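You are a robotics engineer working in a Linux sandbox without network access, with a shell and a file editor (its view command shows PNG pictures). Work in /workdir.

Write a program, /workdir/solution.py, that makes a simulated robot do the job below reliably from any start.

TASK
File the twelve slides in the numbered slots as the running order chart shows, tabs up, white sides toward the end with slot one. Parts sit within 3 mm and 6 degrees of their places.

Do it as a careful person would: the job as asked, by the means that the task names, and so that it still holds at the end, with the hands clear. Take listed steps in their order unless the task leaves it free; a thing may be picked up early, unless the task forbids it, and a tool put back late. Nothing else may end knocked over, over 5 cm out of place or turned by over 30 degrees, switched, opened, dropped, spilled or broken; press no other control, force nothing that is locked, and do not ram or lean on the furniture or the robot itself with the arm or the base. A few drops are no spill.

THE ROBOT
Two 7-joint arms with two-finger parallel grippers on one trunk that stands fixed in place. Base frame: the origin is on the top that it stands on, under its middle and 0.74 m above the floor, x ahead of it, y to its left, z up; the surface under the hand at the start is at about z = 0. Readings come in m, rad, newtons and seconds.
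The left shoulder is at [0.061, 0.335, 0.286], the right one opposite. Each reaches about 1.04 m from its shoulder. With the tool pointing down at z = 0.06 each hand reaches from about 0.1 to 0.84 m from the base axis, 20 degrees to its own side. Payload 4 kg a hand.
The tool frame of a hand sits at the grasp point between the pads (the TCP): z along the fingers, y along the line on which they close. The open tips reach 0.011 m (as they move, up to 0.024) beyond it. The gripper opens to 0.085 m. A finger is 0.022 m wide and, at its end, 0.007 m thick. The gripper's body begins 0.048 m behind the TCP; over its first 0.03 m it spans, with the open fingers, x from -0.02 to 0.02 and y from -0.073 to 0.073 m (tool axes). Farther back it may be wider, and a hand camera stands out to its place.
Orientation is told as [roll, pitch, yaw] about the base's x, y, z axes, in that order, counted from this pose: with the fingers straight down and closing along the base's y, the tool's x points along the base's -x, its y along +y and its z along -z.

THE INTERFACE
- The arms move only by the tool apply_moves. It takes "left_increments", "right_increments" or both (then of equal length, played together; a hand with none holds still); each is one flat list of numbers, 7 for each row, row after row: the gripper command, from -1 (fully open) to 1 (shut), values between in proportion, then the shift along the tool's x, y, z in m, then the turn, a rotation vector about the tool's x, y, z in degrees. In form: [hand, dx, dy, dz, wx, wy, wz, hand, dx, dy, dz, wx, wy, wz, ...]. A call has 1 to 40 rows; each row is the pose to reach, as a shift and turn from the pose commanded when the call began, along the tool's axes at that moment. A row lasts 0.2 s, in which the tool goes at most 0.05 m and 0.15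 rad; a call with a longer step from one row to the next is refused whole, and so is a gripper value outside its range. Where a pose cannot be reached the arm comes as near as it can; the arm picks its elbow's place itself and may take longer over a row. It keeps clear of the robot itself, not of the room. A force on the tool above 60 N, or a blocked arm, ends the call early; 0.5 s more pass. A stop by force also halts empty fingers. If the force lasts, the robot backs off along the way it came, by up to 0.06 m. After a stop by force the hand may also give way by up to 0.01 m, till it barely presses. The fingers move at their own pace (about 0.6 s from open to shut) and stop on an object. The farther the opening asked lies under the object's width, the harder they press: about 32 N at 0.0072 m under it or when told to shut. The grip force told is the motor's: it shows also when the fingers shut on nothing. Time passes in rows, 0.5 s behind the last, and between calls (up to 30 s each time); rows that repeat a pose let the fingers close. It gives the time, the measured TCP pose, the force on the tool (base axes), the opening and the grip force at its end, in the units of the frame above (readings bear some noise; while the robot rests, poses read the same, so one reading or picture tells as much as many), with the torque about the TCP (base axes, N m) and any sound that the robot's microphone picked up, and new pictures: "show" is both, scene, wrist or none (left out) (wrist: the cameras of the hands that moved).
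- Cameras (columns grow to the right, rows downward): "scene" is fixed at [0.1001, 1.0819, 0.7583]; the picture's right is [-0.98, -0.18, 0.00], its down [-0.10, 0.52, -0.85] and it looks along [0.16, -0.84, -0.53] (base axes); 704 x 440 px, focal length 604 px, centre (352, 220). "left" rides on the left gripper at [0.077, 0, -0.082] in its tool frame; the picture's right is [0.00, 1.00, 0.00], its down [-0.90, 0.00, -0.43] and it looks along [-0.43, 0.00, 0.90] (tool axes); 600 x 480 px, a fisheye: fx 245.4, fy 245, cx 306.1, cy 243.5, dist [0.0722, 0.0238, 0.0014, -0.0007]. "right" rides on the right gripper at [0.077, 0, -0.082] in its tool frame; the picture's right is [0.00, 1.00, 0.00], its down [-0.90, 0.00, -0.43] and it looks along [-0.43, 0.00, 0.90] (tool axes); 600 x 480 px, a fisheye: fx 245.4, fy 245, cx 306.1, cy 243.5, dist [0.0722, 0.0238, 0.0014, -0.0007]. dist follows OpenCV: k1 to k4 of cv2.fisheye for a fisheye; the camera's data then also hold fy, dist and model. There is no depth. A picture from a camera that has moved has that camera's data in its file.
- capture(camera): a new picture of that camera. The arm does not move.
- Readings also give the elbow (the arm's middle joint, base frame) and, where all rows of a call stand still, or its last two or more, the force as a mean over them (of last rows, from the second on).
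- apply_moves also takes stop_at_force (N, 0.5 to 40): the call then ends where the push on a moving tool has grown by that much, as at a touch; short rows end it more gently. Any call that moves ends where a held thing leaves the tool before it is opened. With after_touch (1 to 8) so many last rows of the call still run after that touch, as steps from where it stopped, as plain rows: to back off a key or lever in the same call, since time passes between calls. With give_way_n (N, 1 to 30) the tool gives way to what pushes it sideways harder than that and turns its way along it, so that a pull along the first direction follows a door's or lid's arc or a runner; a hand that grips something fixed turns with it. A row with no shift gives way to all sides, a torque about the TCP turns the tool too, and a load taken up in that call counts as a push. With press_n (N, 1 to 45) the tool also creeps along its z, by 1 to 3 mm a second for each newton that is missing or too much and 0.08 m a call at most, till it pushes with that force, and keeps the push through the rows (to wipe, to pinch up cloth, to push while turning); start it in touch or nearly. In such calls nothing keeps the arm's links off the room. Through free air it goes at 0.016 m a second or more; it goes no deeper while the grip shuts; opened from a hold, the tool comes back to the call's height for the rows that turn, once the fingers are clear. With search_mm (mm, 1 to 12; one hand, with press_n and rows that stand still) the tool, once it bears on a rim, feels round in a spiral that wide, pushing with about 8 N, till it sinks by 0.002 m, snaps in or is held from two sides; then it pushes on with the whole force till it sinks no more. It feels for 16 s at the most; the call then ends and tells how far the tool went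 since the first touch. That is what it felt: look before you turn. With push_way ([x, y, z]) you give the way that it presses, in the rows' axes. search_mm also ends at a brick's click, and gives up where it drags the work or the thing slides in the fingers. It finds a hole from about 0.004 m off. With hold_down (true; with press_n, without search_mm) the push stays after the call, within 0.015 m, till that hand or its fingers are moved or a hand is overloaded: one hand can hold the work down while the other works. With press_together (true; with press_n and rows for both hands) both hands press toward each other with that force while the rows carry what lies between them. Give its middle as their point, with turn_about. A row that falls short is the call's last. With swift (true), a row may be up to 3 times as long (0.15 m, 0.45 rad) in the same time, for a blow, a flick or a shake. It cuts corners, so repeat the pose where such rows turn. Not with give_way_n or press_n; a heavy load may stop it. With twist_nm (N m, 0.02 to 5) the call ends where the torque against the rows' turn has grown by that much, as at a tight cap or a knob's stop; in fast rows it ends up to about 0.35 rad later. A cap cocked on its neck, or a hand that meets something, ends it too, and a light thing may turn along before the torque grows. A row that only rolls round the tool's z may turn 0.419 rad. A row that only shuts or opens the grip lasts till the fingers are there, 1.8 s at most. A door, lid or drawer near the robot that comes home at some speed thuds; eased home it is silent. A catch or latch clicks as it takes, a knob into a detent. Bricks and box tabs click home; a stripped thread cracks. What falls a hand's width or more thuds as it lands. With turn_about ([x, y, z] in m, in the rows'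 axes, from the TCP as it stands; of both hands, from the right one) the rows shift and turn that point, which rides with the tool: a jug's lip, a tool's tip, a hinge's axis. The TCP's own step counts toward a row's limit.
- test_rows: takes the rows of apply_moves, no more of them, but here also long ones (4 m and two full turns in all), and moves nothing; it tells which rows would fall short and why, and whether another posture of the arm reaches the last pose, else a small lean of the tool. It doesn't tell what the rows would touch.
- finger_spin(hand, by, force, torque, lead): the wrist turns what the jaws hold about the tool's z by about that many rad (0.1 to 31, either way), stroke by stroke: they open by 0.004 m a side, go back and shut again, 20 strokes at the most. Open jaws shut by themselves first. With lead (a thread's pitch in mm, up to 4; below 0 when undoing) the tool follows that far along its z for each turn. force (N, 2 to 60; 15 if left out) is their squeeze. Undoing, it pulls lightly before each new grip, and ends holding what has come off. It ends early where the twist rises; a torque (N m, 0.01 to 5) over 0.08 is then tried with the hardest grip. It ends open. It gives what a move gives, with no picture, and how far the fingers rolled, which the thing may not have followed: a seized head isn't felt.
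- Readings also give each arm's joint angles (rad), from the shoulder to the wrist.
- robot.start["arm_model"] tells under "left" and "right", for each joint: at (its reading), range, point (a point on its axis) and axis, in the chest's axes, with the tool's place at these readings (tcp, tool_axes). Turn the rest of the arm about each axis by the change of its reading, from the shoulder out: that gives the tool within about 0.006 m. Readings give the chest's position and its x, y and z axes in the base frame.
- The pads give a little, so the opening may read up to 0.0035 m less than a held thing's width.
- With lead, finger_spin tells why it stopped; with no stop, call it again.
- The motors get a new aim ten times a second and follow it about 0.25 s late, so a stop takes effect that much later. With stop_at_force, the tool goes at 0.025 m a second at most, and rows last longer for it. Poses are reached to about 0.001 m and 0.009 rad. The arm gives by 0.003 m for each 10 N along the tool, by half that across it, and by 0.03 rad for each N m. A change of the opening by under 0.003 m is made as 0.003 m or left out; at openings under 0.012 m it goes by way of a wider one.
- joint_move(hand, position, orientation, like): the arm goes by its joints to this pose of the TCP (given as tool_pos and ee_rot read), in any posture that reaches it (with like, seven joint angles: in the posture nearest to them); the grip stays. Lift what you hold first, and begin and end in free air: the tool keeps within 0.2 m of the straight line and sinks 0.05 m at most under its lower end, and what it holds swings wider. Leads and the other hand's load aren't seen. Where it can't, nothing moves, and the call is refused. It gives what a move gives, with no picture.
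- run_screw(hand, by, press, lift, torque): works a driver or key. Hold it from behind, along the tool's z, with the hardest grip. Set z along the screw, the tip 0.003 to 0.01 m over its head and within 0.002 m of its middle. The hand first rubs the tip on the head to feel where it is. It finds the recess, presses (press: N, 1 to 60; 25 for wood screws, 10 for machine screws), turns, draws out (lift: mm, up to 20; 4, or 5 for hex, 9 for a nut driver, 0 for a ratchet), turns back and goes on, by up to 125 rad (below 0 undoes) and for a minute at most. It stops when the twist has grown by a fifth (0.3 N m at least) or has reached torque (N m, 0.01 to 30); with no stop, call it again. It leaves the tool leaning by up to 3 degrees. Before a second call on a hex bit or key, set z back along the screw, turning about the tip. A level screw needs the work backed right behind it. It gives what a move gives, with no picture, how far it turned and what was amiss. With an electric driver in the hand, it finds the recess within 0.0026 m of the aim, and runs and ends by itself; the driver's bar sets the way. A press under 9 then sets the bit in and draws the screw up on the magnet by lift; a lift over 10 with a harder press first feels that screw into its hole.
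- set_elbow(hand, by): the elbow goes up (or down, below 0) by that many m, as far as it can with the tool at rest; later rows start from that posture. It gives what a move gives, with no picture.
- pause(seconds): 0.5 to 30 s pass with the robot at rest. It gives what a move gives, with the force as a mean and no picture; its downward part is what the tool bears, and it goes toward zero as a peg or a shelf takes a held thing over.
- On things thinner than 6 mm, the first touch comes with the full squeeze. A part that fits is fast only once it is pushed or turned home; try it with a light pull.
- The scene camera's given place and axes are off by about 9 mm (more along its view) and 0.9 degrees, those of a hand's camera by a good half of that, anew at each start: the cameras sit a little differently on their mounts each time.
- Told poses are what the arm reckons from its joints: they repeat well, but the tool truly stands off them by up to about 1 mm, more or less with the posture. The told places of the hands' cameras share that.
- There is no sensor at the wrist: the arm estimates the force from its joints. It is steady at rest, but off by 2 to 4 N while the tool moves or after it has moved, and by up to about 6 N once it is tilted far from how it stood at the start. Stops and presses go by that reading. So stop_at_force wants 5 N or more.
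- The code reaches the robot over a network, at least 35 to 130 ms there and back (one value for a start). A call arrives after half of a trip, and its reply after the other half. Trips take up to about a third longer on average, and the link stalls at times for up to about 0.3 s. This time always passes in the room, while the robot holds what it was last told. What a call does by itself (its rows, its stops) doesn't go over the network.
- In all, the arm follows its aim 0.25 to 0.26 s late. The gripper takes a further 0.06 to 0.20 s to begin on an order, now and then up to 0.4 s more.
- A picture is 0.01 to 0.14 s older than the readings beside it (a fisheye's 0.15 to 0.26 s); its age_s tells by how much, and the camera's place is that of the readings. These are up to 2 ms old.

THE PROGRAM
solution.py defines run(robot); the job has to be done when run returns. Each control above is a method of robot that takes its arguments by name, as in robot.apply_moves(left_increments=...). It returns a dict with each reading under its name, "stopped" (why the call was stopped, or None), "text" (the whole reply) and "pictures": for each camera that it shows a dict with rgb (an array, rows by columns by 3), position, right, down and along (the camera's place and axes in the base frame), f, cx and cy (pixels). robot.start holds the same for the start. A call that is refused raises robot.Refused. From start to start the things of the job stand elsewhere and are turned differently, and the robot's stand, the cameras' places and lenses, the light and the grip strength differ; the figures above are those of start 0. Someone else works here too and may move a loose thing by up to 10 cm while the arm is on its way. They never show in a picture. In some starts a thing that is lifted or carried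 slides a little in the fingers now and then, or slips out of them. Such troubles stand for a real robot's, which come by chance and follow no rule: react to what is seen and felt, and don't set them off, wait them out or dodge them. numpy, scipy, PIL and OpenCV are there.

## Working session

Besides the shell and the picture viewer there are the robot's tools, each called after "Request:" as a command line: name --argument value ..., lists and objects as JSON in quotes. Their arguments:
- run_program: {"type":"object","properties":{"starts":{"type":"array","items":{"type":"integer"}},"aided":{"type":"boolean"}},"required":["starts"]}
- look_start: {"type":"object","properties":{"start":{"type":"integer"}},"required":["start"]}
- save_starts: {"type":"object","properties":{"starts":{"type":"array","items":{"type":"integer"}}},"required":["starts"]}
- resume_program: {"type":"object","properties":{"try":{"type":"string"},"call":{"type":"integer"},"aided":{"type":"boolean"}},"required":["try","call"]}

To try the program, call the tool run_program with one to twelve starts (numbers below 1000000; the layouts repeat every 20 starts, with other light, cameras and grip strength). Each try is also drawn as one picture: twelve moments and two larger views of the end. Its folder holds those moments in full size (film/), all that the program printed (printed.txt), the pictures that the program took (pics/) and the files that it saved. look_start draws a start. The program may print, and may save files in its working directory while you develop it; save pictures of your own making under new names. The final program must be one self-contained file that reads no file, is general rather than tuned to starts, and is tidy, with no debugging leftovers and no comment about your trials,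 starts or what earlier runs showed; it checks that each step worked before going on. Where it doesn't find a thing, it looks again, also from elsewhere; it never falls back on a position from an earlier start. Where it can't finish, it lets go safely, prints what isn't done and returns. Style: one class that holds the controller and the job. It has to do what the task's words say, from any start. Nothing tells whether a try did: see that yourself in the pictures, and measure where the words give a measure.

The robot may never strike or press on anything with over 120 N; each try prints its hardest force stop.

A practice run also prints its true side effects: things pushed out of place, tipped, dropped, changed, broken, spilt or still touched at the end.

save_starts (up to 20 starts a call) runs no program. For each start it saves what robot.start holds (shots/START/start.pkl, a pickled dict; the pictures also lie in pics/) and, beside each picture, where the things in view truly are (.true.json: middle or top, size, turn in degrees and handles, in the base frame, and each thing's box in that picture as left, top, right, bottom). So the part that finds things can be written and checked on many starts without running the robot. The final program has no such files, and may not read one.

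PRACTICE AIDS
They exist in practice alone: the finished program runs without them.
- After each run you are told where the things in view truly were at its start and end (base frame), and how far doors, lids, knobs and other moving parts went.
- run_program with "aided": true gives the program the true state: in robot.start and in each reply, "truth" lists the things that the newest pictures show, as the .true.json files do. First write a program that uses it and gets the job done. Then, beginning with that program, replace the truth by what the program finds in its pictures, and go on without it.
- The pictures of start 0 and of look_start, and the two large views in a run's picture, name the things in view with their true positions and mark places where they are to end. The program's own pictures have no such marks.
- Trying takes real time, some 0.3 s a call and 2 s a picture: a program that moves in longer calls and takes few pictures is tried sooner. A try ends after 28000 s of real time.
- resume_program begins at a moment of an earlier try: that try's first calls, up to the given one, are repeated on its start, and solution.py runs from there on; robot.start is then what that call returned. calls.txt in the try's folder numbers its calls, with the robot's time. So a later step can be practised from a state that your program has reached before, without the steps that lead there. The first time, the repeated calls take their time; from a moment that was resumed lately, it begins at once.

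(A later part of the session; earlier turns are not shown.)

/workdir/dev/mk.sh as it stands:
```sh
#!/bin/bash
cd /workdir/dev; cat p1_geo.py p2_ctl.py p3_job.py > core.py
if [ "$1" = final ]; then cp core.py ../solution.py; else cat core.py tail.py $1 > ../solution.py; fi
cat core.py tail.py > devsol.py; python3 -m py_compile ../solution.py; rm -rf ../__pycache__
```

```bash
cd /workdir/dev && cat p1_geo.py
```

```text
"""File twelve slides in the numbered slots in the order that the chart shows.

The hand cameras find the racks, the file and the chart by fitting edge models, and
calibrate their own mounts on the racks. Each slide is taken by its side edges, near one
border of the pads, so that the fingers stay clear of the slide filed before it.

Frames: a slide's white side faces its -x and its tab is at +z. The file's x runs from slot
one to the last slot, a rack's from its low step to its high step, and the chart's away
from the reader. All three have their origin on the table.
"""
from functools import cache
from itertools import product
from types import SimpleNamespace as Record

import cv2
import numpy as np
from scipy.optimize import linear_sum_assignment
from scipy.spatial.transform import Rotation

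X, Y, Z = np.eye(3)
inv = np.linalg.inv
norm = np.linalg.norm
rad = np.radians


# ---------------------------------------------------------------- geometry

def shift(x=0.0, y=0.0, z=0.0):
    pose = np.eye(4)
    pose[:3, 3] = x, y, z
    return pose


def turn(axis, angle):
    return nudge(np.r_[0.0, 0.0, 0.0, axis * angle])


def nudge(step):
    """The pose given by a shift and a rotation vector."""
    pose = shift(*step[:3])
    pose[:3, :3] = cv2.Rodrigues(np.array(step[3:], float))[0]
    return pose


def step_between(start, end):
    """The shift and rotation vector from start to end, in the axes of start."""
    change = inv(start) @ end
    return np.r_[change[:3, 3], Rotation.from_matrix(change[:3, :3]).as_rotvec()]


def apply(pose, points):
    return np.asarray(points) @ pose[:3, :3].T + pose[:3, 3]


def wrap(angle):
    return (angle + np.pi) % (2 * np.pi) - np.pi


def heading(pose):
    return np.arctan2(pose[1, 0], pose[0, 0])


def on_table(pose):
    return shift(pose[0, 3], pose[1, 3]) @ turn(Z, heading(pose))


def grid(xs, ys, zs):
    return np.array(list(product(*map(np.atleast_1d, (xs, ys, zs)))), float)


def box(low, high):
    """A box as its pose and half sizes."""
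    low, high = np.array(low), np.array(high)
    return shift(*(low + high) / 2), abs(high - low) / 2


def carried(pose, boxes):
    return [(pose @ centre, half) for centre, half in boxes]


def hidden(eye, points, boxes):
    """Which of the points lie behind one of the boxes."""
    result = np.zeros(len(points), bool)
    for pose, half in boxes:
        start = (eye - pose[:3, 3]) @ pose[:3, :3]
        ray = (points - eye) @ pose[:3, :3] + 1e-12
        a, b = (-half - start) / ray, (half - start) / ray
        enter, leave = np.minimum(a, b).max(1), np.maximum(a, b).min(1)
        result |= (enter < leave) & (enter < 0.997) & (enter > 0)
    return result


def clearance(points, boxes):
    """The distance from each point to the nearest of the boxes; below zero inside one."""
    beyond = np.array([abs((points - pose[:3, 3]) @ pose[:3, :3]) - half for pose, half in boxes])
    return (norm(np.maximum(beyond, 0), axis=-1) + np.minimum(beyond.max(-1), 0)).min(0)


def minimise(residuals, slack, scale, start=0.0):
    """Robust Gauss-Newton fit of parameters that are expected within slack of zero."""
    x = start / slack
    for _ in range(4):
        r = residuals(x * slack)
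        jacobian = np.array([residuals((x + 1e-3 * d) * slack) - r for d in np.eye(len(x))]).T / 1e-3
        weighted = jacobian.T / (1 + (r / scale) ** 2) / PIXEL_NOISE ** 2
        x -= np.linalg.solve(weighted @ jacobian + np.eye(len(x)), weighted @ r + x)
    return x * slack


# ---------------------------------------------------------------- the hand

HANDS = ("left", "right")
POINT_DOWN = turn(Y, np.pi)
FULL_OPENING = 0.085
PAD_WIDTH = 0.022
TIP = 0.021                     # how far the fingertips reach past the TCP around a slide
SHUT_TIP = 0.024                # and when the fingers are shut, or nearly
APPROACH_OPENING = 0.063
RELEASE_OPENING = 0.060
HOLD_OPENING = 0.040
TOUCH_FORCE = 6.0
GRIP_REACH = 0.0195             # how far down a slide's edges the fingertips go
FINGER_MARGIN = 0.002           # the room wanted round the fingers
HOVER = 0.06                    # a slide lifted so far out of the file clears the others
TRAVEL_HEIGHT = 0.17
WRIST_RANGE = (0.255, 0.722)    # the distances from the shoulder that the wrist can keep
MAX_SWIVEL = rad(160)           # the tool's turn from the middle of the last joint's range
PIXEL_NOISE = 0.6

# Spheres (x, y, z, radius) in the tool frame: knuckles, palm, cameras and wrist.
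HAND_SPHERES = np.array([
    [0, 0.042, -0.035, 0.018], [0, -0.042, -0.035, 0.018],
    [0, 0.050, -0.070, 0.022], [0, -0.050, -0.070, 0.022],
    [0, 0, -0.090, 0.042], [0, 0, -0.150, 0.045], [0.083, 0, -0.092, 0.022],
    [0.060, 0.025, -0.160, 0.030], [0.060, -0.025, -0.160, 0.030],
    [0, 0, -0.220, 0.048], [0, 0, -0.310, 0.060]])
FINGERTIPS = grid([-PAD_WIDTH / 2, PAD_WIDTH / 2], [-0.025, 0.025], TIP)
FINGER_SPHERES = np.array([[0, 0.036, 0.008, 0.014], [0, -0.036, 0.008, 0.014]])
SLIDE_SPHERES = np.c_[grid(0, [-0.02, 0, 0.02], [-0.02, 0.02]), np.full(6, 0.007)]

TABLE = box([-2, -2, -1], [2, 2, 0])

# An arm's round foot, about its shoulder.
FOOT = [(turn(Z, eighth * np.pi / 4) @ shift(z=-0.11), np.array([0.049, 0.0203, 0.18])) for eighth in range(4)]

# The camera mast between the two arms, in the base frame.
MAST = [box([-0.09, -0.042, 0], [0.045, 0.042, 0.07]), box([-0.10, -0.028, 0.06], [0.07, 0.028, 0.115]),
        (shift(0.035, 0, 0.095) @ turn(Y, rad(-38)) @ shift(z=0.3), np.array([0.02, 0.02, 0.3]))]


@cache
def finger_points(width):
    """The room that the fingers take, shut on a thing of this width or a little open round it."""
    across, tip = width / 2 + np.array([0, 0.005, 0.013]), TIP if width > HOLD_OPENING else SHUT_TIP
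    return grid(np.linspace(-0.011, 0.011, 8), np.r_[across, -across], tip - np.linspace(0, 0.03, 9))


def gripper_boxes(opening):
    """What the gripper hides from its camera, in the tool frame."""
    boxes = [box([-0.02, -0.05, -0.115], [0.02, 0.05, -0.049])]
    for side in (-1, 1):
        inner, knuckle = side * opening / 2, side * min(opening / 2 - 0.008, 0.018)
        boxes.append(box([-0.012, inner - side * 0.001, -0.03], [0.012, inner + side * 0.012, 0.022]))
        boxes.append(box([-0.016, inner + side * 0.002, -0.04], [0.016, inner + side * 0.040, -0.021]))
        boxes.append(box([-0.021, knuckle, -0.07], [0.021, inner + side * 0.045, -0.033]))
    return boxes


# ---------------------------------------------------------------- the things

# What an edge looks like: the colour weights by which its inside exceeds its outside.
BRIGHTER = np.array([0.3, 0.4, 0.3])
WHITER = np.array([0.0, 0.3, 0.7])
BLUER = np.array([-1.0, 0.0, 1.0])
DIFFERENT = np.zeros(3)
WHITE, SLATE = 0, 1             # the cues of the coarse search


def edge(a, b, inward, look, count, group, slopes=(-9, 9)):
    """Points on an edge, one to a row.

    The edge counts only where the line of sight leans to its inward side by a slope in
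    the given range: the wall under an edge changes its looks. A fit has to match every group.
    """
    a, b = np.array(a, float), np.array(b, float)
    points = a + np.linspace(0.06, 0.94, count)[:, None] * (b - a)
    rest = np.r_[(b - a) / norm(b - a), inward, look, slopes, group]
    return np.c_[points, np.tile(rest, (count, 1))]


def edge_table(rows):
    table = np.vstack(rows)
    return Record(point=table[:, :3], along=table[:, 3:6], inward=table[:, 6:9], look=table[:, 9:12],
                  slopes=table[:, 12:14], group=table[:, 14])


def marks(points, cue, weight):
    """Places where the coarse search expects a cue, or with a negative weight its absence."""
    return [(*point, cue, weight / len(points)) for point in points]


def ring(x0, x1, y0, y1, heights):
    return np.vstack([grid([x0, x1], np.linspace(y0, y1, 6)[1:-1], heights),
                      grid(np.linspace(x0, x1, 6)[1:-1], [y0, y1], heights)])


SLIDE_HALF = 0.025
SLIDE_FACE = 0.0015
SLIDE_DIAGONAL = 0.068
PINCH_WIDTH = 0.006             # a slide's thickness, with room for it to stand askew
SLIDE_BOX = box([-0.003, -0.0265, -0.025], [0.003, 0.0265, 0.0265])
SLIDE_OUTLINE = ring(-0.025, 0.025, -0.025, 0.025, 0)[:, ::-1]
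SLIDE_CORE = grid(0, np.linspace(-0.013, 0.013, 4), np.linspace(-0.013, 0.013, 4))
SLIDE_CORNERS = grid([-SLIDE_FACE, SLIDE_FACE], [-0.024, 0.024], [-0.024, 0.024])
RIM = 0.038
PITCH = 0.009
OFFSETS = sorted(0.0009 * grid(range(-3, 4), range(-2, 3), 0), key=lambda offset: abs(offset) @ [1, 1.3, 0])
WINDOW = grid(0, np.linspace(-0.45, 0.45, 15), np.linspace(-0.29, 0.29, 10))    # in picture widths
PATCH, PATCH_STEP = grid(np.arange(-9, 10), np.arange(-9, 10), 0)[:, :2], 0.0036
FRAME_TONES = {True: (0.8, 1.0, 1.4), False: (0.2, 0.35, 0.6)}     # of the white and the dark side, by the light
TAB = grid(0, np.linspace(-0.016, 0.016, 9), SLIDE_HALF)
FACE = grid(0, np.linspace(-0.0225, 0.0225, 17), np.linspace(-0.0225, 0.0225, 17))


def file_model():
    end, side, inner_end, ledge = 0.0797, 0.0301, 0.0721, 0.0348
    label_end, label_in, label_out = 0.07785, -0.0306, -0.0507
    rows = [edge([-label_end, label_out, ledge], [label_end, label_out, ledge], Y, BRIGHTER, 40, 0),
            edge([-label_end, label_in, ledge], [label_end, label_in, ledge], -Y, BRIGHTER, 30, 0, (-0.08, 9)),
            edge([-end, -side, RIM], [end, -side, RIM], Y, -BRIGHTER, 30, 0, (0.2, 9)),
            edge([-end, side, RIM], [end, side, RIM], -Y, BLUER, 40, 1, (0, 9)),
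            edge([-end, side, RIM], [end, side, RIM], -Y, WHITER, 40, 1, (-9, -0.12))]
    for s in (-1, 1):
        rows += [edge([s * label_end, label_out, ledge], [s * label_end, label_in - 0.002, ledge],
                      -s * X, BRIGHTER, 14, 2),
                 edge([s * end, -side, RIM], [s * end, side, RIM], -s * X, BLUER, 18, 2, (0, 9)),
                 edge([s * inner_end, -0.019, RIM], [s * inner_end, 0.019, RIM], s * X, WHITER, 12, 2, (-9, -0.12))]
    along = np.linspace(-0.07, 0.07, 8)
    return Record(
        name="file", edges=edge_table(rows), size=0.1, depth=0.032, headroom=0.016, play=rad(3), perch=0.017,
        marks=marks(grid(along, [-0.045, -0.036], RIM), WHITE, 1.0)
        + marks(grid(along, [-0.012, 0, 0.012, 0.027], RIM), SLATE, 1.0)
        + marks(grid(along, [-0.012, 0.012], RIM), WHITE, -0.5)
        + marks(ring(-0.092, 0.092, -0.064, 0.042, [0, RIM]), WHITE, -1.0)
        + marks(ring(-0.092, 0.092, -0.064, 0.042, [0, RIM]), SLATE, -1.0),
        solids=[box([-0.0795, -0.03, 0], [0.0795, 0.03, 0.0055]),
                box([-0.0775, -0.0502, 0], [0.0775, -0.03, ledge - 0.0005])]
        + [box([-0.0795, s * 0.0195, 0], [0.0795, s * 0.03, RIM - 0.0003]) for s in (-1, 1)]
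        + [box([s * 0.0725, -0.03, 0], [s * 0.0795, 0.03, RIM - 0.0003]) for s in (-1, 1)],
        slots=[shift((k - 7.5) * PITCH, 0, 0.031) for k in range(16)])


def rack_model():
    end, side, low, high = 0.12, 0.04995, 0.016, 0.04
    rows = [edge([0, -end, high], [0, end, high], X, WHITER, 30, 3, (-9, -0.2))]
    for slopes in ((0, 9), (-9, -0.2)):
        rows += [edge([-side, -end, low], [-side, end, low], X, WHITER, 40, 0, slopes),
                 edge([side, -end, high], [side, end, high], -X, WHITER, 40, 0, slopes)]
        for s in (-1, 1):
            rows += [edge([-side, s * end, low], [-0.005, s * end, low], -s * Y, WHITER, 12, 1, slopes),
                     edge([0, s * end, high], [side, s * end, high], -s * Y, WHITER, 12, 2, slopes)]
    along = np.linspace(-0.11, 0.11, 9)
    return Record(
        name="rack", edges=edge_table(rows), size=0.13, depth=0.01, headroom=0.036, play=rad(9), perch=0.008,
        marks=marks(grid([-0.043, -0.018], along, low), WHITE, 1.0)
        + marks(grid([0.008, 0.02, 0.043], along, high), WHITE, 1.0)
        + marks(ring(-0.062, 0.062, -0.132, 0.132, [0, high]), WHITE, -2.0),
        solids=[box([0.0005, -0.1195, 0], [0.0495, 0.1195, high - 0.0005]),
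                box([-0.0495, -0.1195, 0], [0.0005, 0.1195, low - 0.0005])],
        slots=[shift(x, y, z) for x, z in ((-0.032, 0.031), (0.032, 0.055)) for y in (-0.082, 0, 0.082)])


# The chart's board, with z up its slope, and the middles of its pictures in reading order.
BOARD = shift(z=0.003) @ turn(Y, rad(30))
CELLS = [np.array([0, 0.1398 - 0.1014 * column, 0.2218 - 0.0816 * row]) for row in range(3) for column in range(4)]
CHART_STAND = carried(BOARD, [box([0, -0.212, 0], [0.12, 0.212, 0.305])])


def chart_model():
    def line(a, b, inward, look, count, group):
        return edge(apply(BOARD, a), apply(BOARD, b), apply(BOARD, inward), look, count, group)

    rows = [line([0, -0.21, 0], [0, 0.21, 0], Z, WHITER, 30, 0)]
    rows += [line([0, s * 0.2114, 0], [0, s * 0.2114, 0.3], -s * Y, WHITER, 20, 0) for s in (-1, 1)]
    for cell in CELLS:
        rows += [line(cell + [0, s * 0.0311, -0.02], cell + [0, s * 0.0311, 0.02], -s * Y, -BRIGHTER, 4, 1)
                 for s in (-1, 1)]
        rows += [line(cell + [0, -0.03, z], cell + [0, 0.03, z], inward, -BRIGHTER, 4, 2)
                 for z, inward in ((-0.0207, Z), (0.0434, -Z))]
    across = np.linspace(-0.19, 0.19, 9)
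    paper = np.vstack([grid(0, across, 0.03), grid(0, [-0.197, -0.085, 0.018, 0.12, 0.2], [0.03, 0.113, 0.196])])
    pictures = np.vstack([grid(0, [cell[1] - 0.018, cell[1] + 0.018], cell[2] - 0.008) for cell in CELLS[4:]])
    outside = np.vstack([grid(0, [-0.225, 0.225], [0.03, 0.05, 0.113]), grid(0, across, -0.015)])
    return Record(
        name="chart", edges=edge_table(rows), size=0.22, slots=[],
        marks=marks(apply(BOARD, paper), WHITE, 2.0) + marks(apply(BOARD, pictures), WHITE, -1.0)
        + marks(apply(BOARD, outside), WHITE, -1.0),
        solids=carried(BOARD, [box([0.002, -0.21, 0], [0.006, 0.21, 0.3])]))


def slide_model(white):
    """The edges of a slide as seen from above on its white or its dark side."""
    x = -SLIDE_FACE if white else SLIDE_FACE
    ink = -BRIGHTER if white else DIFFERENT
    top, foot, tab_side, tab_foot, window_foot = 0.0255, -0.0241, 0.0208, 0.0161, -0.0128
    side, window_side, window_top = (0.0249, 0.0185, 0.0121) if white else (0.0247, 0.0178, 0.0116)
    rows = [edge([-x, -0.019, top], [-x, 0.019, top], x * X / SLIDE_FACE, DIFFERENT, 14, 0),
            edge([x, -0.019, tab_foot], [x, 0.019, tab_foot], Z, ink, 14, 0),
            edge([x, -0.017, window_top], [x, 0.017, window_top], -Z, ink, 12, 0),
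            edge([x, -0.017, window_foot], [x, 0.017, window_foot], Z, ink, 12, 1),
            edge([x, -0.021, foot], [x, 0.021, foot], Z, DIFFERENT, 14, 1)]
    for s in (-1, 1):
        rows += [edge([x, s * side, -0.022], [x, s * side, 0.021], -s * Y, DIFFERENT, 16, 2),
                 edge([x, s * tab_side, tab_foot], [x, s * tab_side, top], -s * Y, ink, 5, 2),
                 edge([x, s * window_side, -0.011], [x, s * window_side, 0.011], -s * Y, ink, 10, 2)]
    return Record(name="slide", edges=edge_table(rows), solids=[], slots=[])


FILE, RACK, CHART = file_model(), rack_model(), chart_model()
< truncated lines 320-559 >
...at32)
    yaws = rad(np.arange(-180, 180, 4))
    rows, columns = len(xs) - 2 * border, len(ys) - 2 * border
    scores = np.zeros((len(yaws), rows, columns), np.float32)
    for score, yaw in zip(scores, yaws):
        cos, sin = np.cos(yaw), np.sin(yaw)
        for x, y, z, cue, weight in model.marks:
            i, j = border + round((cos * x - sin * y) / cell), border + round((sin * x + cos * y) / cell)
            score += weight * maps[round(z, 3)][cue, i:i + rows, j:j + columns]
    poses = []
    for _ in range(count):
        k, i, j = np.unravel_index(scores.argmax(), scores.shape)
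        poses.append(shift(xs[i + border], ys[j + border]) @ turn(Z, yaws[k]))
        scores[abs(wrap(yaws - yaws[k])) < rad(40), max(i - 12, 0):i + 13, max(j - 12, 0):j + 13] = -9
    return poses


def appearance(view, boxes, pose, tab, window, paper):
    """What a view shows of a picture, given by points in the pose's frame; None if it is hidden.

    The colours are measured against the points of white paper, which are in the base frame.
    """
    tab, window = apply(pose, tab), apply(pose, window)
    paper = paper[in_sight(view, paper, boxes)]
    if len(paper) < 4 or not in_sight(view, np.vstack([tab, window]), boxes).all():
        return None
    white = np.percentile(sample(view.image, project(view, paper)), 75, axis=0)
    pixels = project(view, window)
    return Record(tab=np.median(sample(view.image, project(view, tab)), axis=0) / white,
                  picture=sample(view.image, pixels) / white, white=white,
                  size=np.linalg.svd(pixels - pixels.mean(0), compute_uv=False)[1])


def cell_appearance(view, boxes, chart, cell):
    paper = apply(chart @ BOARD, cell + grid(0, [-0.034, 0.035, 0.05], [-0.02, 0.028, 0.04]))
    return appearance(view, boxes, chart @ BOARD @ shift(*cell),
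                      grid(0, np.linspace(-0.028, 0.028, 12), [0.0277, 0.0415]), 0.0605 * WINDOW, paper)


def slide_appearance(view, boxes, pose, paper):
    """A slide's appearance, with the side that shows and the brightness of its frame."""
    side = np.sign(apply(inv(pose), view.camera[:3, 3])[0])
    face = pose @ shift(side * SLIDE_FACE)
    seen = appearance(view, boxes, face, TAB, 0.0365 * WINDOW, paper)
    if seen:
        frame = sample(view.image, project(view, apply(face, grid(0, [-0.0217, 0.0217], [-0.006, 0, 0.006]))))
        seen.side, seen.frame = side, np.median(frame / seen.white)
    return seen


def blend(sights):
    """One appearance out of several, by how large each view showed the picture."""
    weights = [seen.size ** 3 for seen in sights]
    return Record(tab=np.average([seen.tab for seen in sights], 0, weights),
                  picture=np.average([seen.picture for seen in sights], 0, weights))


def colour_gap(a, b):
    """How far two colours differ; hue counts more than brightness."""
    tone = np.log((np.maximum(a, 0) + 0.12) / (np.maximum(b, 0) + 0.12))
    return 2 * norm(tone - tone.mean()) + 0.5 * abs(tone.mean())


def unlikeness(a, b):
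    """How far two appearances differ, in the colour of the tab and in the picture."""
    first, second = a.picture - a.picture.mean(0), b.picture - b.picture.mean(0)
    return colour_gap(a.tab, b.tab) + 1 - (first * second).sum() / norm(first) / norm(second)


def shows_tab(view, colour, pose):
    """Whether a view shows the colour along the top edge of a slide at the pose."""
    strips = sample(view.image, project(view, apply(pose, [TAB + x * X for x in (-0.001, 0, 0.001)])))
    return min(colour_gap(np.median(strip, axis=0) / view.white, colour) for strip in strips) < 0.33


def paint_face(cell):
    """A slide's face with z down and y across at a millimetre a pixel: its colours, and its frame's share."""
    face = np.tile(np.float32([0, 0, 0, 1]), (50, 50, 1))
    face[41:, 4:46] = *cell.tab, 0
    face[12:37, 7:43, :3] = cv2.resize(cell.picture.reshape(15, 10, 3).swapaxes(0, 1), (36, 25))
    face[12:37, 7:43, 3] = 0
    return cv2.GaussianBlur(face, (0, 0), 0.9)


def face_colours(face, places, tone):
    """The colours at places (y, z) on a face whose frame has the given tone."""
    values = sample(face, places * 1000 + 24.5)
    return values[..., :3] + tone * values[..., 3:]


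def shows_white(view, pose):
    return bool(apply(inv(pose), view.camera[:3, 3])[0] < 0)


def detail(colours, shading):
    """Colours on a face without their cast and their even shading; hue counts more than brightness."""
    colours = colours - colours.mean(1, keepdims=True)
    grey = colours.mean(2)
    return (colours - 0.5 * (grey + grey @ shading @ shading.T)[..., None]).reshape(len(colours), -1)


def correlation(seen, face, white, points):
    """How well each set of colours, seen at the points of a face, agrees with that face."""
    shading = np.linalg.qr(np.c_[np.ones(len(points)), points[:, 1:]])[0]
    expected = detail(np.array([face_colours(face, points[:, 1:], tone) for tone in FRAME_TONES[white]]), shading)
    expected /= norm(expected, axis=1, keepdims=True) + 1e-6
    noise, seen = 0.04 * (seen.mean((1, 2)) + 0.05), detail(seen, shading)
    return (seen @ expected.T).max(1) / np.sqrt((seen ** 2).sum(1) + seen.shape[1] * noise ** 2)


def resemblance(view, boxes, face, pose, steps=np.zeros((1, 6))):
    """How much a view looks like the slide at each step from the pose, and how large it shows it."""
    white = shows_white(view, pose)
    points = FACE + X * (-SLIDE_FACE if white else SLIDE_FACE)
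    points = points[in_sight(view, apply(pose, points), boxes)]
    if len(points) < 20:
        return np.zeros(len(steps)), 0.0
    moved = points @ Rotation.from_rotvec(steps[:, 3:]).as_matrix().swapaxes(1, 2) + steps[:, None, :3]
    seen = sample(view.image, project(view, apply(pose, moved))) / view.white
    sight = apply(inv(pose), view.camera[:3, 3])
    return correlation(seen, face, white, points), len(points) / len(FACE) * abs(sight[0]) / norm(sight)


def align_face(views, boxes, face, pose):
    """The nearby pose at which the views look most like the slide."""
    def scores(steps):
        results = [resemblance(view, boxes, face, pose, steps) for view in views]
        return sum(score * size for score, size in results)

    sight = apply(inv(pose), views[0].camera[:3, 3])
    steps = np.linspace(-0.14, 0.14, 41)[:, None] * np.r_[sight, 0, 0, 0]
    pose = pose @ nudge(steps[scores(steps).argmax()])
    random, spread = np.random.default_rng(0), np.diag([0.004, 0.002, 0.002, 0.1, 0.15, 0.15]) ** 2
    for _ in range(10):
        steps = random.multivariate_normal(np.zeros(6), spread, 100)
        best = steps[np.argsort(scores(steps))[-12:]]
        pose, spread = pose @ nudge(best.mean(0)), 0.5 * spread + 0.6 * np.cov(best.T)
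    return pose


def evidence(views, boxes, face, pose):
    """How surely the slide is at the pose, up to 2: its resemblance plus the share of its edges that show."""
    total, weight = 0.0, 0.08
    distances = [norm(view.camera[:3, 3] - pose[:3, 3]) for view in views]
    for view, distance in zip(views, distances):
        scores, size = resemblance(view, boxes, face, pose)
        size *= (min(distances) / distance) ** 2
        if size > 0:
            fit = fit_pose(view, SLIDE[shows_white(view, pose)], pose, lambda _: boxes, **AT_REST)
            total, weight = total + size * (scores[0] + fit.share), weight + size
    return total / weight


def ranked_guesses(views, boxes, face, poses):
    """The poses, as they are and as aligned to the views, best first; running into something counts against one."""
    guesses = []
    for pose in poses + [align_face(views, boxes, face, pose) for pose in poses]:
        overlap = max(-clearance(apply(pose, SLIDE_CORE), boxes + [TABLE]).min() - 0.001, 0)
        guesses.append(Record(pose=pose, evidence=evidence(views, boxes, face, pose) - overlap / 0.005))
    return sorted(guesses, key=lambda guess: -guess.evidence)


def quarter_turns(pose):
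    return [pose @ turn(X, quarter * np.pi / 2) for quarter in range(4)]


def slot_guesses(view, boxes, face, seats, count):
    """The likeliest poses of a slide in one of the seats, any way up, or perched askew on it; best first.

    Each seat is a pose, and how much higher a slide is that has caught there on a corner.
    """
    askew = np.array([[0, 0, 0, angle, 0, 0] for angle in rad([-15, -10, -5, 0, 5, 10, 15])])
    guesses = []
    for seat, perch in seats:
        for start, steps in ((seat, askew[3:4]), (seat @ shift(z=perch) @ turn(X, np.pi / 4), askew)):
            for pose in quarter_turns(start):
                scores, size = resemblance(view, boxes, face, pose, steps)
                guesses.append((scores.max() * size / (size + 0.08), pose @ nudge(steps[scores.argmax()])))
    poses = [pose for _, pose in sorted(guesses, key=lambda guess: -guess[0])[:10 * count]]
    return sorted(poses, key=lambda pose: -evidence([view], boxes, face, pose))[:count]


def face_patterns(face, white):
    """Patches that show a side of a slide in all attitudes, with their masks, smooth shadings and two axes."""
    face = cv2.GaussianBlur(face, (0, 0), 1.2)
    x, y = PATCH.T
    patterns, masks, shadings, axes = [], [], [], []
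    for slant, ways in ((0, 1), (37, 4), (53, 6), (65, 8)):
        for way, spin in product(np.arange(ways) * np.pi / ways, rad(np.arange(0, 360, 15))):
            attitude = turn(Z, way) @ turn(X, rad(slant)) @ turn(Z, spin - way) @ turn(Y, rad(-90 if white else 90))
            axes.append(attitude[:3, 1:3].T * [1, 1, 0])
            places = PATCH @ inv(axes[-1][:, :2]) * PATCH_STEP
            masks.append(abs(places).max(1) < 0.0235)
            shadings.append(np.linalg.qr((masks[-1] * [x ** 0, x, y, x * x, y * y, x * y]).T)[0])
            pattern = tinged(face_colours(face, places, FRAME_TONES[white][1])) * masks[-1][:, None]
            pattern -= shadings[-1] @ shadings[-1].T @ pattern.mean(1, keepdims=True)
            patterns.append(pattern.ravel() / norm(pattern))
    return np.float32(patterns), np.float32(masks), np.float32(np.hstack(shadings)), np.array(axes)


def tinged(colours):
    """Colours with their brightness toned down against their hue."""
    return colours - 0.65 * colours.mean(-1, keepdims=True)


def rough_frames(view, face, white, points, count):
    """The points at which a view looks most like a side of the slide, each with its y and z axes as seen."""
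    patterns, masks, shadings, axes = face_patterns(face, white)
    sights, pixels = apply(inv(view.camera), points), project(view, points)
    scales = PATCH_STEP * view.focal[0] * 2 / (norm(sights, axis=1) + sights[:, 2])     # pixels to a step
    levels, areas = np.round(np.log(scales) / 0.12), 3 * masks.sum(1)
    scores, winners = np.zeros(len(points)), np.zeros(len(points), int)
    for level in np.unique(levels):
        members, scale = np.flatnonzero(levels == level), np.exp(0.12 * level)
        image = cv2.GaussianBlur(np.float32(tinged(view.image / view.white)), (0, 0), 0.35 * scale)
        for part in np.array_split(members, len(members) // 500 + 1):       # in batches, to spare memory
            patches = sample(image, pixels[part, None] + scale * PATCH)
            smooth = ((patches.sum(2) @ shadings).reshape(len(part), len(masks), -1) ** 2).sum(2) / 3
            spreads = (patches ** 2).sum(2) @ masks.T - smooth + 0.0004 * areas
            matches = patches.reshape(len(part), -1) @ patterns.T / np.sqrt(spreads) * areas / (areas + 25)
            scores[part], winners[part] = matches.max(1), matches.argmax(1)
    best = np.argsort(-scores)[:count]
    aside = norm(sights[best, :2], axis=1, keepdims=True) + 1e-9
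    toward = Rotation.from_rotvec(np.cross(Z, sights[best]) / aside * np.arctan2(aside, sights[best, 2:]))
    axes = axes[winners[best]] @ (view.camera[:3, :3] @ toward.as_matrix()).swapaxes(1, 2)
    return np.concatenate([points[best, None], axes], axis=1)


def settle_frames(view, face, white, frames):
    """Shift and warp the frames until the view best shows the slide's face in each; also tell how well it does."""
    image = cv2.GaussianBlur(np.float32(view.image / view.white), (0, 0), 1.0)
    face = cv2.GaussianBlur(face, (0, 0), 1.2)
    places, terms = FACE[:, 1:], FACE + X
    _, tone, lighter = FRAME_TONES[white]
    shading = np.linalg.qr(terms)[0]
    slopes = [(face_colours(face, places + step, tone) - face_colours(face, places - step, tone)) / 0.002
              for step in 0.001 * np.eye(2)]
    model = [face_colours(face, places, tone), face_colours(face, places, lighter) - face_colours(face, places, tone)]
    model += [term[:, None] * slope for term in terms.T for slope in slopes]
    solver = np.linalg.pinv(detail(np.array(model), shading))
    for _ in range(7):
        amounts = detail(sample(image, project(view, terms @ frames)), shading) @ solver
        warps = (amounts[:, 2:] / np.maximum(amounts[:, :1], 0.05)).reshape(-1, 3, 2)
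        warps /= np.maximum(abs(warps / [[0.003], [0.15], [0.15]]).max((1, 2), keepdims=True), 1)
        frames = frames - warps @ frames[:, 1:]
    return zip(correlation(sample(image, project(view, terms @ frames)), face, white, FACE), frames)


def frame_poses(view, frame):
    """The two poses of a slide that look like the frame from the camera, if it is not nearly edge on."""
    sight = frame[0] - view.camera[:3, 3]
    ray = sight / norm(sight)
    axes = frame[1:] - np.outer(frame[1:] @ ray, ray)
    directions, (long, short), _ = np.linalg.svd(axes)
    poses = []
    for sign in (1, -1) if short > 0.28 * long else ():
        y, z = axes / long + sign * np.sqrt(1 - (short / long) ** 2) * np.outer(directions[:, 1], ray)
        poses.append(shift(*view.camera[:3, 3] + sight / long))
        poses[-1][:3, :3] = np.array([np.cross(y, z), y, z]).T
    return poses


def coarse_faces(view, boxes, face, centre, radius, count):
    """Rough poses at which a view may show the slide, on or above the table round the centre; best first."""
    span = np.arange(-radius, radius, PATCH_STEP)
    points = grid(centre[0] + span, centre[1] + span, [0.005, 0.05])
    points = points[(norm(points[:, :2] - centre[:2], axis=1) < radius) & in_sight(view, points, boxes)]
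    if len(points) == 0:
        return []
    found = [hit for white in (True, False)
             for hit in settle_frames(view, face, white, rough_frames(view, face, white, points, 1000))]
    pairs, pixels = [], []
    for _, frame in sorted(found, key=lambda hit: -hit[0]):
        pair, pixel = frame_poses(view, frame), project(view, frame[0])
        if len(pairs) < 50 and pair and -0.025 < pair[0][2, 3] < 0.11 and all(norm(pixel - p) > 6 for p in pixels):
            pairs.append(sorted(pair, key=lambda pose: -resemblance(view, boxes, face, pose)[0][0]))
            pixels.append(pixel)
    pairs.sort(key=lambda pair: -evidence([view], boxes, face, pair[0]))
    return [pose for pair in pairs[:count] for pose in pair]
```

```bash
cd /workdir/dev && ./mk.sh final && wc -l ../solution.py && grep -c "^class " ../solution.py && awk 'length>120' ../solution.py | wc -l && cat p2_ctl.py
```

```text
1818 ../solution.py
1
0


# ---------------------------------------------------------------- the robot and the job

class SlideFiler:
    """The controller of both arms, and the job."""

    def __init__(self, robot):
        self.robot = robot
        self.reading = robot.start
        self.opening = {hand: FULL_OPENING for hand in HANDS}
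        self.mount = {hand: np.eye(4) for hand in HANDS}    # the error of each camera's told place
        self.white = {hand: np.ones(3) for hand in HANDS}   # the colour of white paper to each camera
        self.arms = {hand: self.arm_geometry(hand) for hand in HANDS}
        self.body = MAST + [part for arm in self.arms.values() for part in carried(shift(*arm.shoulder), FOOT)]
        self.aimed = {hand: self.tool(hand) for hand in HANDS}      # the tool's pose less the servo's scatter
        self.parked = set()
        self.things, self.racks, self.slides = [], [], []
        self.file = self.chart = self.held = self.clutter = None

    def arm_geometry(self, hand):
        model = self.robot.start["arm_model"][hand]
        chest = np.array(self.robot.start["chest position"])
        points = np.array(model["point"]) + chest
        picture = self.robot.start["pictures"][hand]
        return Record(shoulder=np.r_[points[0, :2], points[1, 2]], side=np.sign(points[0, 1]),
                      hand_length=norm(points[5] - chest - model["tcp"]),
                      first_sense=np.sign(model["axis"][0][2]), last_sense=np.sign(model["axis"][6][2]),
                      camera=inv(self.tool(hand)) @ self.told_camera(picture))

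    # ------------------------------------------------------------ moving

    def tool(self, hand):
        pose = shift(*self.reading[hand + "_tool_pos"])
        pose[:3, :3] = Rotation.from_euler("xyz", self.reading[hand + "_ee_rot"]).as_matrix()
        return pose @ POINT_DOWN

    def rows(self, hand, poses):
        """The poses as the argument of a move, with the fingers at their wanted opening."""
        start, grip = self.aimed[hand], 1 - 2 * self.opening[hand] / FULL_OPENING
        steps = [step_between(start, pose) for pose in poses]
        for last, step in zip(steps, steps[1:]):
            if norm(step[3:] - last[3:]) > np.pi:       # count on past half a turn
                step[3:] *= 1 - 2 * np.pi / norm(step[3:])
        return {hand + "_increments": [float(v) for s in steps for v in (grip, *s[:3], *np.degrees(s[3:]))]}

    def play(self, hand, poses, **options):
        """Go through the poses, one to a row; false if the move was stopped."""
        self.parked.discard(hand)
        while poses:
            poses = self.line(self.aimed[hand], poses[0], 0.048) + poses[1:]
            self.reading = self.robot.apply_moves(**self.rows(hand, poses[:40]), **options)
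            self.aimed[hand], last = self.tool(hand), poses[:40][-1]
            if self.reading["stopped"]:
                return False
            if self.at(hand, last, 0.002, 0.015):
                self.aimed[hand] = last @ nudge(0.25 * step_between(last, self.tool(hand)))
            poses = poses[40:]
        return True

    @staticmethod
    def line(start, end, pace):
        """Poses from start to end, at most `pace` apart."""
        step = step_between(start, end)
        count = int(max(norm(step[:3]) / pace, norm(step[3:]) / 0.145)) + 1
        return [start @ nudge(step * k / count) for k in range(1, count + 1)]

    def at(self, hand, pose, distance=0.005, angle=0.03):
        step = step_between(self.tool(hand), pose)
        return norm(step[:3]) < distance and norm(step[3:]) < angle

    def slide_to(self, hand, pose, pace=0.02):
        return self.play(hand, self.line(self.aimed[hand], pose, pace) + [pose])

    def lift(self, hand, height, pace=0.02):
        return height <= 0 or self.slide_to(hand, shift(z=height) @ self.aimed[hand], pace)

    def feel_to(self, hand, pose, pace=0.004):
        """Move slowly in a line; false if the hand touched something on the way."""
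        return self.play(hand, self.line(self.aimed[hand], pose, pace), stop_at_force=TOUCH_FORCE)

    def set_fingers(self, hand, opening):
        self.opening[hand] = opening
        self.play(hand, [self.aimed[hand]] * 3)

    def polar(self, hand, pose):
        """A tool pose as the wrist's radius and bearing, the height, the swivel and two leans."""
        arm = self.arms[hand]
        wrist = apply(pose, -arm.hand_length * Z) - arm.shoulder
        bearing = np.arctan2(wrist[1], wrist[0])
        level = pose @ POINT_DOWN
        pitch, roll = -np.arcsin(level[2, 0]), np.arctan2(level[2, 1], level[2, 2])
        return np.array([norm(wrist[:2]), bearing, pose[2, 3], wrap(heading(level) - bearing - np.pi), pitch, roll])

    def from_polar(self, hand, values):
        radius, bearing, height, swivel, pitch, roll = values
        arm = self.arms[hand]
        pose = turn(Z, swivel + bearing + np.pi) @ turn(Y, pitch) @ turn(X, roll) @ POINT_DOWN
        pose[:3, 3] = arm.shoulder + radius * np.array([np.cos(bearing), np.sin(bearing), 0])
        pose[:3, 3] += arm.hand_length * pose[:3, 2]
        pose[2, 3] = height
        return pose

    def stretch(self, hand, pose):
        """The distance from the shoulder to the wrist."""
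        arm = self.arms[hand]
        return norm(apply(pose, -arm.hand_length * Z) - arm.shoulder)

    def room(self, hand, poses, spheres):
        """How far the spheres, given in the tool frame, keep from everything known."""
        shoulder = self.arms[hand].shoulder
        boxes = self.bulk() + [box(shoulder - [0.05, 0.05, 0], shoulder + [0.04, 0.05, 0.4]), TABLE]
        return np.min(clearance(np.array([apply(pose, spheres[:, :3]) for pose in poses]), boxes) - spheres[:, 3])

    def bulk(self):
        """The solids, and the room behind the chart that its stand takes."""
        return self.solids() + (carried(self.chart.pose, CHART_STAND) if self.chart else [])

    def solids(self, without=None, moved=None, pose=None):
        """The things and the slides in them as close boxes, with the thing `moved` put at pose."""
        boxes = list(self.body)
        for thing in self.things + ([moved] if moved and not any(moved is t for t in self.things) else []):
            place = pose if thing is moved else thing.pose
            boxes += carried(place, thing.model.solids)
            for slot, slide in thing.content.items():
                if slide is not without:
                    boxes += carried(place @ thing.model.slots[slot], [SLIDE_BOX])
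        return boxes

    def finger_room(self, pose, slide, width=2 * SLIDE_HALF):
        """How far the fingers, open round the slide or shut on it, keep from everything else."""
        return clearance(apply(pose, finger_points(width)), self.solids(slide) + [TABLE]).min()

    def over_clutter(self, pose):
        """Whether a low part of the hand is above something on the table that is not known."""
        centres, radii = apply(pose, HAND_SPHERES[:, :3]), HAND_SPHERES[:, 3]
        low = centres[:, 2] - radii < 0.11
        return bool((norm(centres[low, None, :2] - self.clutter[:, :2], axis=2) < radii[low, None]).any())

    def attainable(self, hand, pose, margin=0.008):
        """Whether the arm can take the pose, with all but the fingers clear of everything."""
        _, bearing, _, swivel, _, _ = self.polar(hand, pose)
        return (WRIST_RANGE[0] < self.stretch(hand, pose) < WRIST_RANGE[1] and abs(swivel) < MAX_SWIVEL
                and abs(bearing) < rad(125) and self.room(hand, [pose], HAND_SPHERES) > margin)

    def strain(self, hand, pose):
        """A cost that grows as the pose nears the limits of the arm, or an obstacle."""
        _, bearing, _, swivel, _, _ = self.polar(hand, pose)
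        inward = -pose[0, 2] * np.cos(bearing) - pose[1, 2] * np.sin(bearing)
        return (max(abs(swivel) - rad(120), 0) / rad(15) + max(inward - 0.45, 0) / 0.1
                + max(abs(self.stretch(hand, pose) - np.mean(WRIST_RANGE)) - 0.19, 0) / 0.015
                + max(0.025 - self.room(hand, [pose], HAND_SPHERES), 0) / 0.01)

    def route(self, hand, start, end, load=None):
        """Poses that lead up from start, round the arm's base and down to end, or None.

        load is the pose in the tool frame of a slide that the hand carries.
        """
        spheres = [HAND_SPHERES, FINGER_SPHERES]
        if load is not None:
            spheres.append(np.c_[apply(load, SLIDE_SPHERES[:, :3]), SLIDE_SPHERES[:, 3]])
        spheres = np.vstack(spheres)
        for lift, (inward, upward) in product((0, -0.025, 0.05), ((0, 0), (0.06, 0.02), (0, 0.08), (-0.06, 0.04),
                                                                  (0.12, 0.1), (0, 0.2), (0.2, 0.2))):
            tops = [shift(z=max(TRAVEL_HEIGHT + lift - pose[2, 3], 0)) @ pose for pose in (start, end)]
            a, b = (self.polar(hand, pose) for pose in tops)
            if self.at(hand, start):
                wound = self.arms[hand].last_sense * self.reading[hand + "_joint angles"][6]
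                a[3] = wound + wrap(a[3] - wound)
            bulge = np.array([-inward, 0, upward, 0, 0, 0])
            coarse = [self.from_polar(hand, a + (b - a) * u + bulge * np.sin(np.pi * u))
                      for u in np.linspace(0, 1, 17)]
            stretches = [self.stretch(hand, pose) for pose in coarse[1:]]
            if min(stretches) < WRIST_RANGE[0] or max(stretches) > WRIST_RANGE[1] + 0.005:
                continue
            if self.room(hand, coarse[1:], spheres) < min(0.015, self.room(hand, tops, spheres) - 0.003):
                continue
            steps = np.array([step_between(p, q) for p, q in zip(coarse, coarse[1:])])
            count = int(16 * (norm(steps.reshape(-1, 2, 3), axis=2) / [0.042, 0.135]).max()) + 1
            swing = [self.from_polar(hand, a + (b - a) * u + bulge * np.sin(np.pi * u))
                     for u in np.linspace(0, 1, count + 1)[1:]]
            return self.line(start, tops[0], 0.03) + swing + self.line(tops[1], end, 0.02)
        return None

    def rehearse(self, hand, poses):
        """Whether the arm, from its present posture, would follow all the poses."""
        picks = np.unique(np.linspace(0, len(poses) - 1, 40).round().astype(int))
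        try:
            reply = self.robot.test_rows(**self.rows(hand, [poses[k] for k in picks]))
        except self.robot.Refused:
            return False
        return "short" not in reply["text"]

    def can_follow(self, hand, pose, load=None, onward=None):
        """Whether the arm can go to the pose, and carry the load from there to the pose onward."""
        there = self.route(hand, self.tool(hand), pose, load if onward is None else None)
        across = [] if onward is None else self.route(hand, pose, onward, load)
        return there is not None and across is not None and self.rehearse(hand, there + across)

    def travel(self, hand, pose):
        """Take the hand through free air to the pose; true if it got there."""
        load = self.held.pose if self.held and self.held.hand == hand else None
        path = self.route(hand, self.tool(hand), pose, load)
        return path is not None and self.play(hand, path + [pose]) and self.at(hand, pose)

    def park(self, hand):
        """Take a hand out to its own side, and untwist its arm there if need be."""
        if hand in self.parked:
            return
        arm = self.arms[hand]
        bearing = arm.side * rad(65)
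        pose = self.from_polar(hand, [0.40, bearing, 0.26, 0, 0, 0])
        arrived = self.travel(hand, pose)
        joints = self.reading[hand + "_joint angles"]
        if not arrived or joints[1] < 0 or max(abs(joints[2]), abs(joints[4])) > 1.5:
            self.lift(hand, 0.25 - self.tool(hand)[2, 3])
            like = [arm.first_sense * bearing, 0.3, -0.2, 1.7, 0.05, 1.2, 0.0]
            angles = Rotation.from_matrix((pose @ POINT_DOWN)[:3, :3]).as_euler("xyz")
            try:
                self.reading = self.robot.joint_move(hand=hand, position=pose[:3, 3].tolist(),
                                                     orientation=angles.tolist(), like=like)
                self.aimed[hand] = self.tool(hand)
            except self.robot.Refused:
                print(f"The {hand} arm could not be parked.")
        self.parked.add(hand)

    def call_up(self, hand):
        """Leave the table to one hand."""
        self.park(HANDS[1 - HANDS.index(hand)])

    # ------------------------------------------------------------ seeing

    @staticmethod
    def told_camera(picture):
        pose = shift(*picture["position"])
        pose[:3, :3] = Rotation.from_matrix(np.array([picture[k] for k in ("right", "down", "along")]).T).as_matrix()
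        return pose

    def look(self, hand, picture=None):
        """A view: a hand camera's picture, with its calibrated place and lens."""
        picture = picture or self.robot.capture(camera=hand)["pictures"][hand]
        tool, told = self.tool(hand), self.told_camera(picture)
        return Record(hand=hand, tool=tool, told=told, camera=told @ self.mount[hand], white=self.white[hand],
                      image=cv2.GaussianBlur(np.asarray(picture["rgb"], np.float32), (0, 0), 0.6),
                      focal=np.array([picture["f"], picture["fy"]]), distortion=np.array(picture["dist"]),
                      centre=np.array([picture["cx"], picture["cy"]]),
                      boxes=carried(tool, gripper_boxes(self.reading[hand + "_finger_gap"])))

    def blockers(self, view, moved=None, pose=None, without=None):
        """The boxes that can hide something in a view, with the thing `moved` put at pose."""
        boxes = self.solids(without, moved, pose)
        if self.held and self.held.hand == view.hand and self.held.slide is not without:
            boxes += carried(view.tool @ self.held.pose, [SLIDE_BOX])
        return boxes

    def fit(self, view, thing, ranges, pose=None):
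        """Fit a thing to a view near the given pose, or near where it was last seen."""
        return fit_pose(view, thing.model, thing.pose if pose is None else pose,
                        lambda p: self.blockers(view, thing, p), **ranges)

    def find(self, views, thing, area, accept=lambda pose: True):
        """Search the views for a thing; true if it was found, which sets its pose."""
        others = [t for t in self.things if t is not thing]
        boxes = self.body + [b for t in others for b in carried(t.pose, t.model.solids)]
        fits = [self.fit(view, thing, LOOSE, pose)
                for pose in filter(accept, coarse_poses(views, thing.model, area, boxes, 5))
                if all(norm(pose[:2, 3] - t.pose[:2, 3]) > 0.07 for t in others)
                for view in sorted(views, key=lambda v: norm(v.camera[:2, 3] - pose[:2, 3]))[:2]]
        fits = [fit for fit in fits if fit.share > 0.6 and (fit.support > 0.4 or fit.pinned > 0.9)]
        if not fits:
            return False
        best = max(fits, key=lambda fit: 2 * fit.share + fit.support + fit.pinned)
        thing.pose = on_table(best.pose)
        return True

    def viewpoints(self, hand, target, offset, yaw):
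        """Tool poses that show the target, best first, with the camera near target + offset."""
        arm = self.arms[hand]
        outward = (target - arm.shoulder) * [1, 1, 0]
        outward /= norm(outward)
        options = product((0, 0.04, 0.08, 0.14), (0, 0.04, -0.04, 0.09, -0.09, -0.18), (0, 25, -25, 50, -50, 90, -90),
                          (10, 25, -5, -20, -35), (0, 15, -15, 30, -30))
        for up, out, spin, pitch, roll in sorted(options, key=lambda o: 12 * o[0] + 14 * abs(o[1]) + abs(o[2]) / 50
                                                 + abs(o[3] - 10) / 40 + abs(o[4]) / 40):
            pose = turn(Z, yaw + rad(spin)) @ turn(Y, rad(pitch)) @ turn(X, rad(roll)) @ POINT_DOWN
            pose[:3, 3] = target + offset + up * Z + out * outward - apply(pose, arm.camera[:3, 3])
            across, down, ahead = apply(inv(pose @ arm.camera), target)
            if (abs(across) < 0.45 * ahead and -0.5 * ahead < down < 0.02 * ahead and pose[2, 3] > 0.115
                    and abs(self.polar(hand, pose)[3]) < rad(140) and self.stretch(hand, pose) > 0.29
                    and self.attainable(hand, pose, 0.025)
                    and self.room(hand, [pose], FINGER_SPHERES + [0, 0, 0.04 * bool(self.held), 0]) > 0.02):
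                yield pose

    def view_of(self, hand, target, offset, yaw):
        """Go and take a picture of the target; None if the hand has no way to see it."""
        for _, pose in zip(range(5), self.viewpoints(hand, np.array(target), np.array(offset), yaw)):
            path = self.route(hand, self.tool(hand), pose, self.held and self.held.pose)
            if path and self.rehearse(hand, path):
                self.play(hand, path + [pose])
                return self.look(hand)
        return None

    def nearest_hands(self, point):
        """The hands, the one first for which the point lies better."""
        return sorted(HANDS, key=lambda hand: abs(norm((point - self.arms[hand].shoulder)[:2]) - 0.36))

    def outward_yaw(self, hand, point):
        """The tool's yaw that has the last joint in the middle of its range over the point."""
        away = point - self.arms[hand].shoulder
        return np.arctan2(away[1], away[0]) + np.pi

    def relocate(self, thing, hand):
        """Find a thing again that may no longer be where it was, looking from more than one side."""
        x, y = thing.pose[:2, 3]
        facing = heading(thing.pose)
        for height, spin, radius in ((0.28, 0, 0.15), (0.36, 1.2, 0.2), (0.36, -1.2, 0.3)):
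            target = np.array([x, y, 0.03])
            view = self.view_of(hand, target, height * Z, self.outward_yaw(hand, target) + spin)
            if view and self.find([view], thing, (x - radius, x + radius, y - radius, y + radius),
                                  lambda pose: thing is self.file or abs(wrap(heading(pose) - facing)) < np.pi / 2):
                return True
        return False

    # ------------------------------------------------------------ the survey

    def find_everything(self):
        """Find the chart, the racks and the file from high above the table."""
        views = [self.look(hand, self.robot.start["pictures"][hand]) for hand in HANDS]
        table = (0.0, 0.62, -0.6, 0.6)
        self.find_chart(views)
        for ahead, aside, spin in ((0.33, 0.22, 180), (0.36, 0.15, 90), (0.25, 0.38, 140)):
            for hand in HANDS:
                side = self.arms[hand].side
                pose = shift(ahead, side * aside, 0.33) @ turn(Z, side * rad(spin)) @ turn(Y, rad(5)) @ POINT_DOWN
                if spin < 180:
                    self.call_up(hand)
                self.lift(hand, 0.3 - self.tool(hand)[2, 3])
                self.travel(hand, pose)
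                views.append(self.look(hand))
            self.find_chart(views)
            while len(self.racks) < 2:
                rack = Record(model=RACK, pose=None, content={})
                for slot in range(len(RACK.slots)):
                    rack.content[slot] = Record(holder=rack, slot=slot, facing=np.eye(4), lean=0.0, number=None)
                if not self.find(views[2:], rack, table):
                    break
                self.racks.append(rack)
                self.things.append(rack)
            file = Record(model=FILE, pose=None, content={})
            if self.file is None and self.find(views[2:], file, table):
                self.file = file
                self.things.append(file)
            if len(self.things) == 4:
                return self.find_clutter(views)
        raise RuntimeError("the chart, the two racks and the file were not all found")

    def find_chart(self, views):
        chart = Record(model=CHART, pose=None, content={})
        if self.chart is None and self.find(views, chart, (0.25, 0.75, -0.45, 0.45)):
            self.chart = chart
            self.things.append(chart)

    def find_clutter(self, views):
        """Note the places, away from the known things, that no view shows as bare table."""
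        points = grid(np.arange(-0.1, 0.8, 0.015), np.arange(-0.75, 0.75, 0.015), 0)
        bare = np.any([shows_table(view, points) for view in views], axis=0)
        self.clutter = points[~bare & (clearance(points, self.bulk()) > 0.04)]

    def study_rack(self, hand, rack):
        """Look at a rack from all round; the views calibrate the camera and show the slides."""
        side = self.arms[hand].side
        for _ in range(3):
            views = []
            for spin, offset in ((180, [0.10, 0, 0.19]), (180 + 80 * side, [0, 0.03 * side, 0.28]),
                                 (180 + 100 * side, [-0.10, 0.02 * side, 0.18]),
                                 (180 - 85 * side, [-0.10, -0.03 * side, 0.18]),
                                 (180 - 100 * side, [0.03, -0.03 * side, 0.15])):
                views += filter(None, [self.view_of(hand, apply(rack.pose, 0.03 * Z), rack.pose[:3, :3] @ offset,
                                                    heading(rack.pose) + rad(spin))])
            ways = [(pose, [self.fit(view, rack, LOOSE, pose) for view in views])
                    for pose in (rack.pose, rack.pose @ turn(Z, np.pi))]
            rack.pose, fits = max(ways, key=lambda way: sum(fit.share for fit in way[1]))
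            sightings = [(view, fit) for view, fit in zip(views, fits) if fit.share > 0.75]
            if self.calibrate(hand, rack, sightings):
                return [view for view, _ in sightings]
            if not self.relocate(rack, hand):
                break
        raise RuntimeError(f"the {hand} camera could not be calibrated")

    def calibrate(self, hand, thing, sightings):
        """Solve for the camera's mount and the thing's place, dropping the sightings that disagree."""
        def unpack(values):
            pose = thing.pose @ shift(*values[6:8]) @ turn(Z, values[8])
            cameras = [shift(*sway) @ view.told @ nudge(values[:6])
                       for sway, (view, _) in zip(values[9:].reshape(-1, 3), sightings)]
            return pose, cameras

        def residuals(values):
            pose, cameras = unpack(values)
            return np.concatenate([misfit(view, fit.matches, pose, camera)
                                   for camera, (view, fit) in zip(cameras, sightings)])

        while len(sightings) >= 3:
            slack = np.r_[0.005, 0.005, 0.008, [0.012] * 3, 0.02, 0.02, 0.1, [0.0004] * 3 * len(sightings)]
            values = minimise(residuals, slack, 1.0)
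            sways = abs(values[9:]).reshape(-1, 3).max(1)
            if np.median(abs(residuals(values))) < 0.35 and sways.max() < 0.002:
                thing.pose, cameras = unpack(values)
                self.mount[hand] = nudge(values[:6])
                for camera, (view, _) in zip(cameras, sightings):
                    view.camera = camera
                return True
            del sightings[sways.argmax()]
        return False
```

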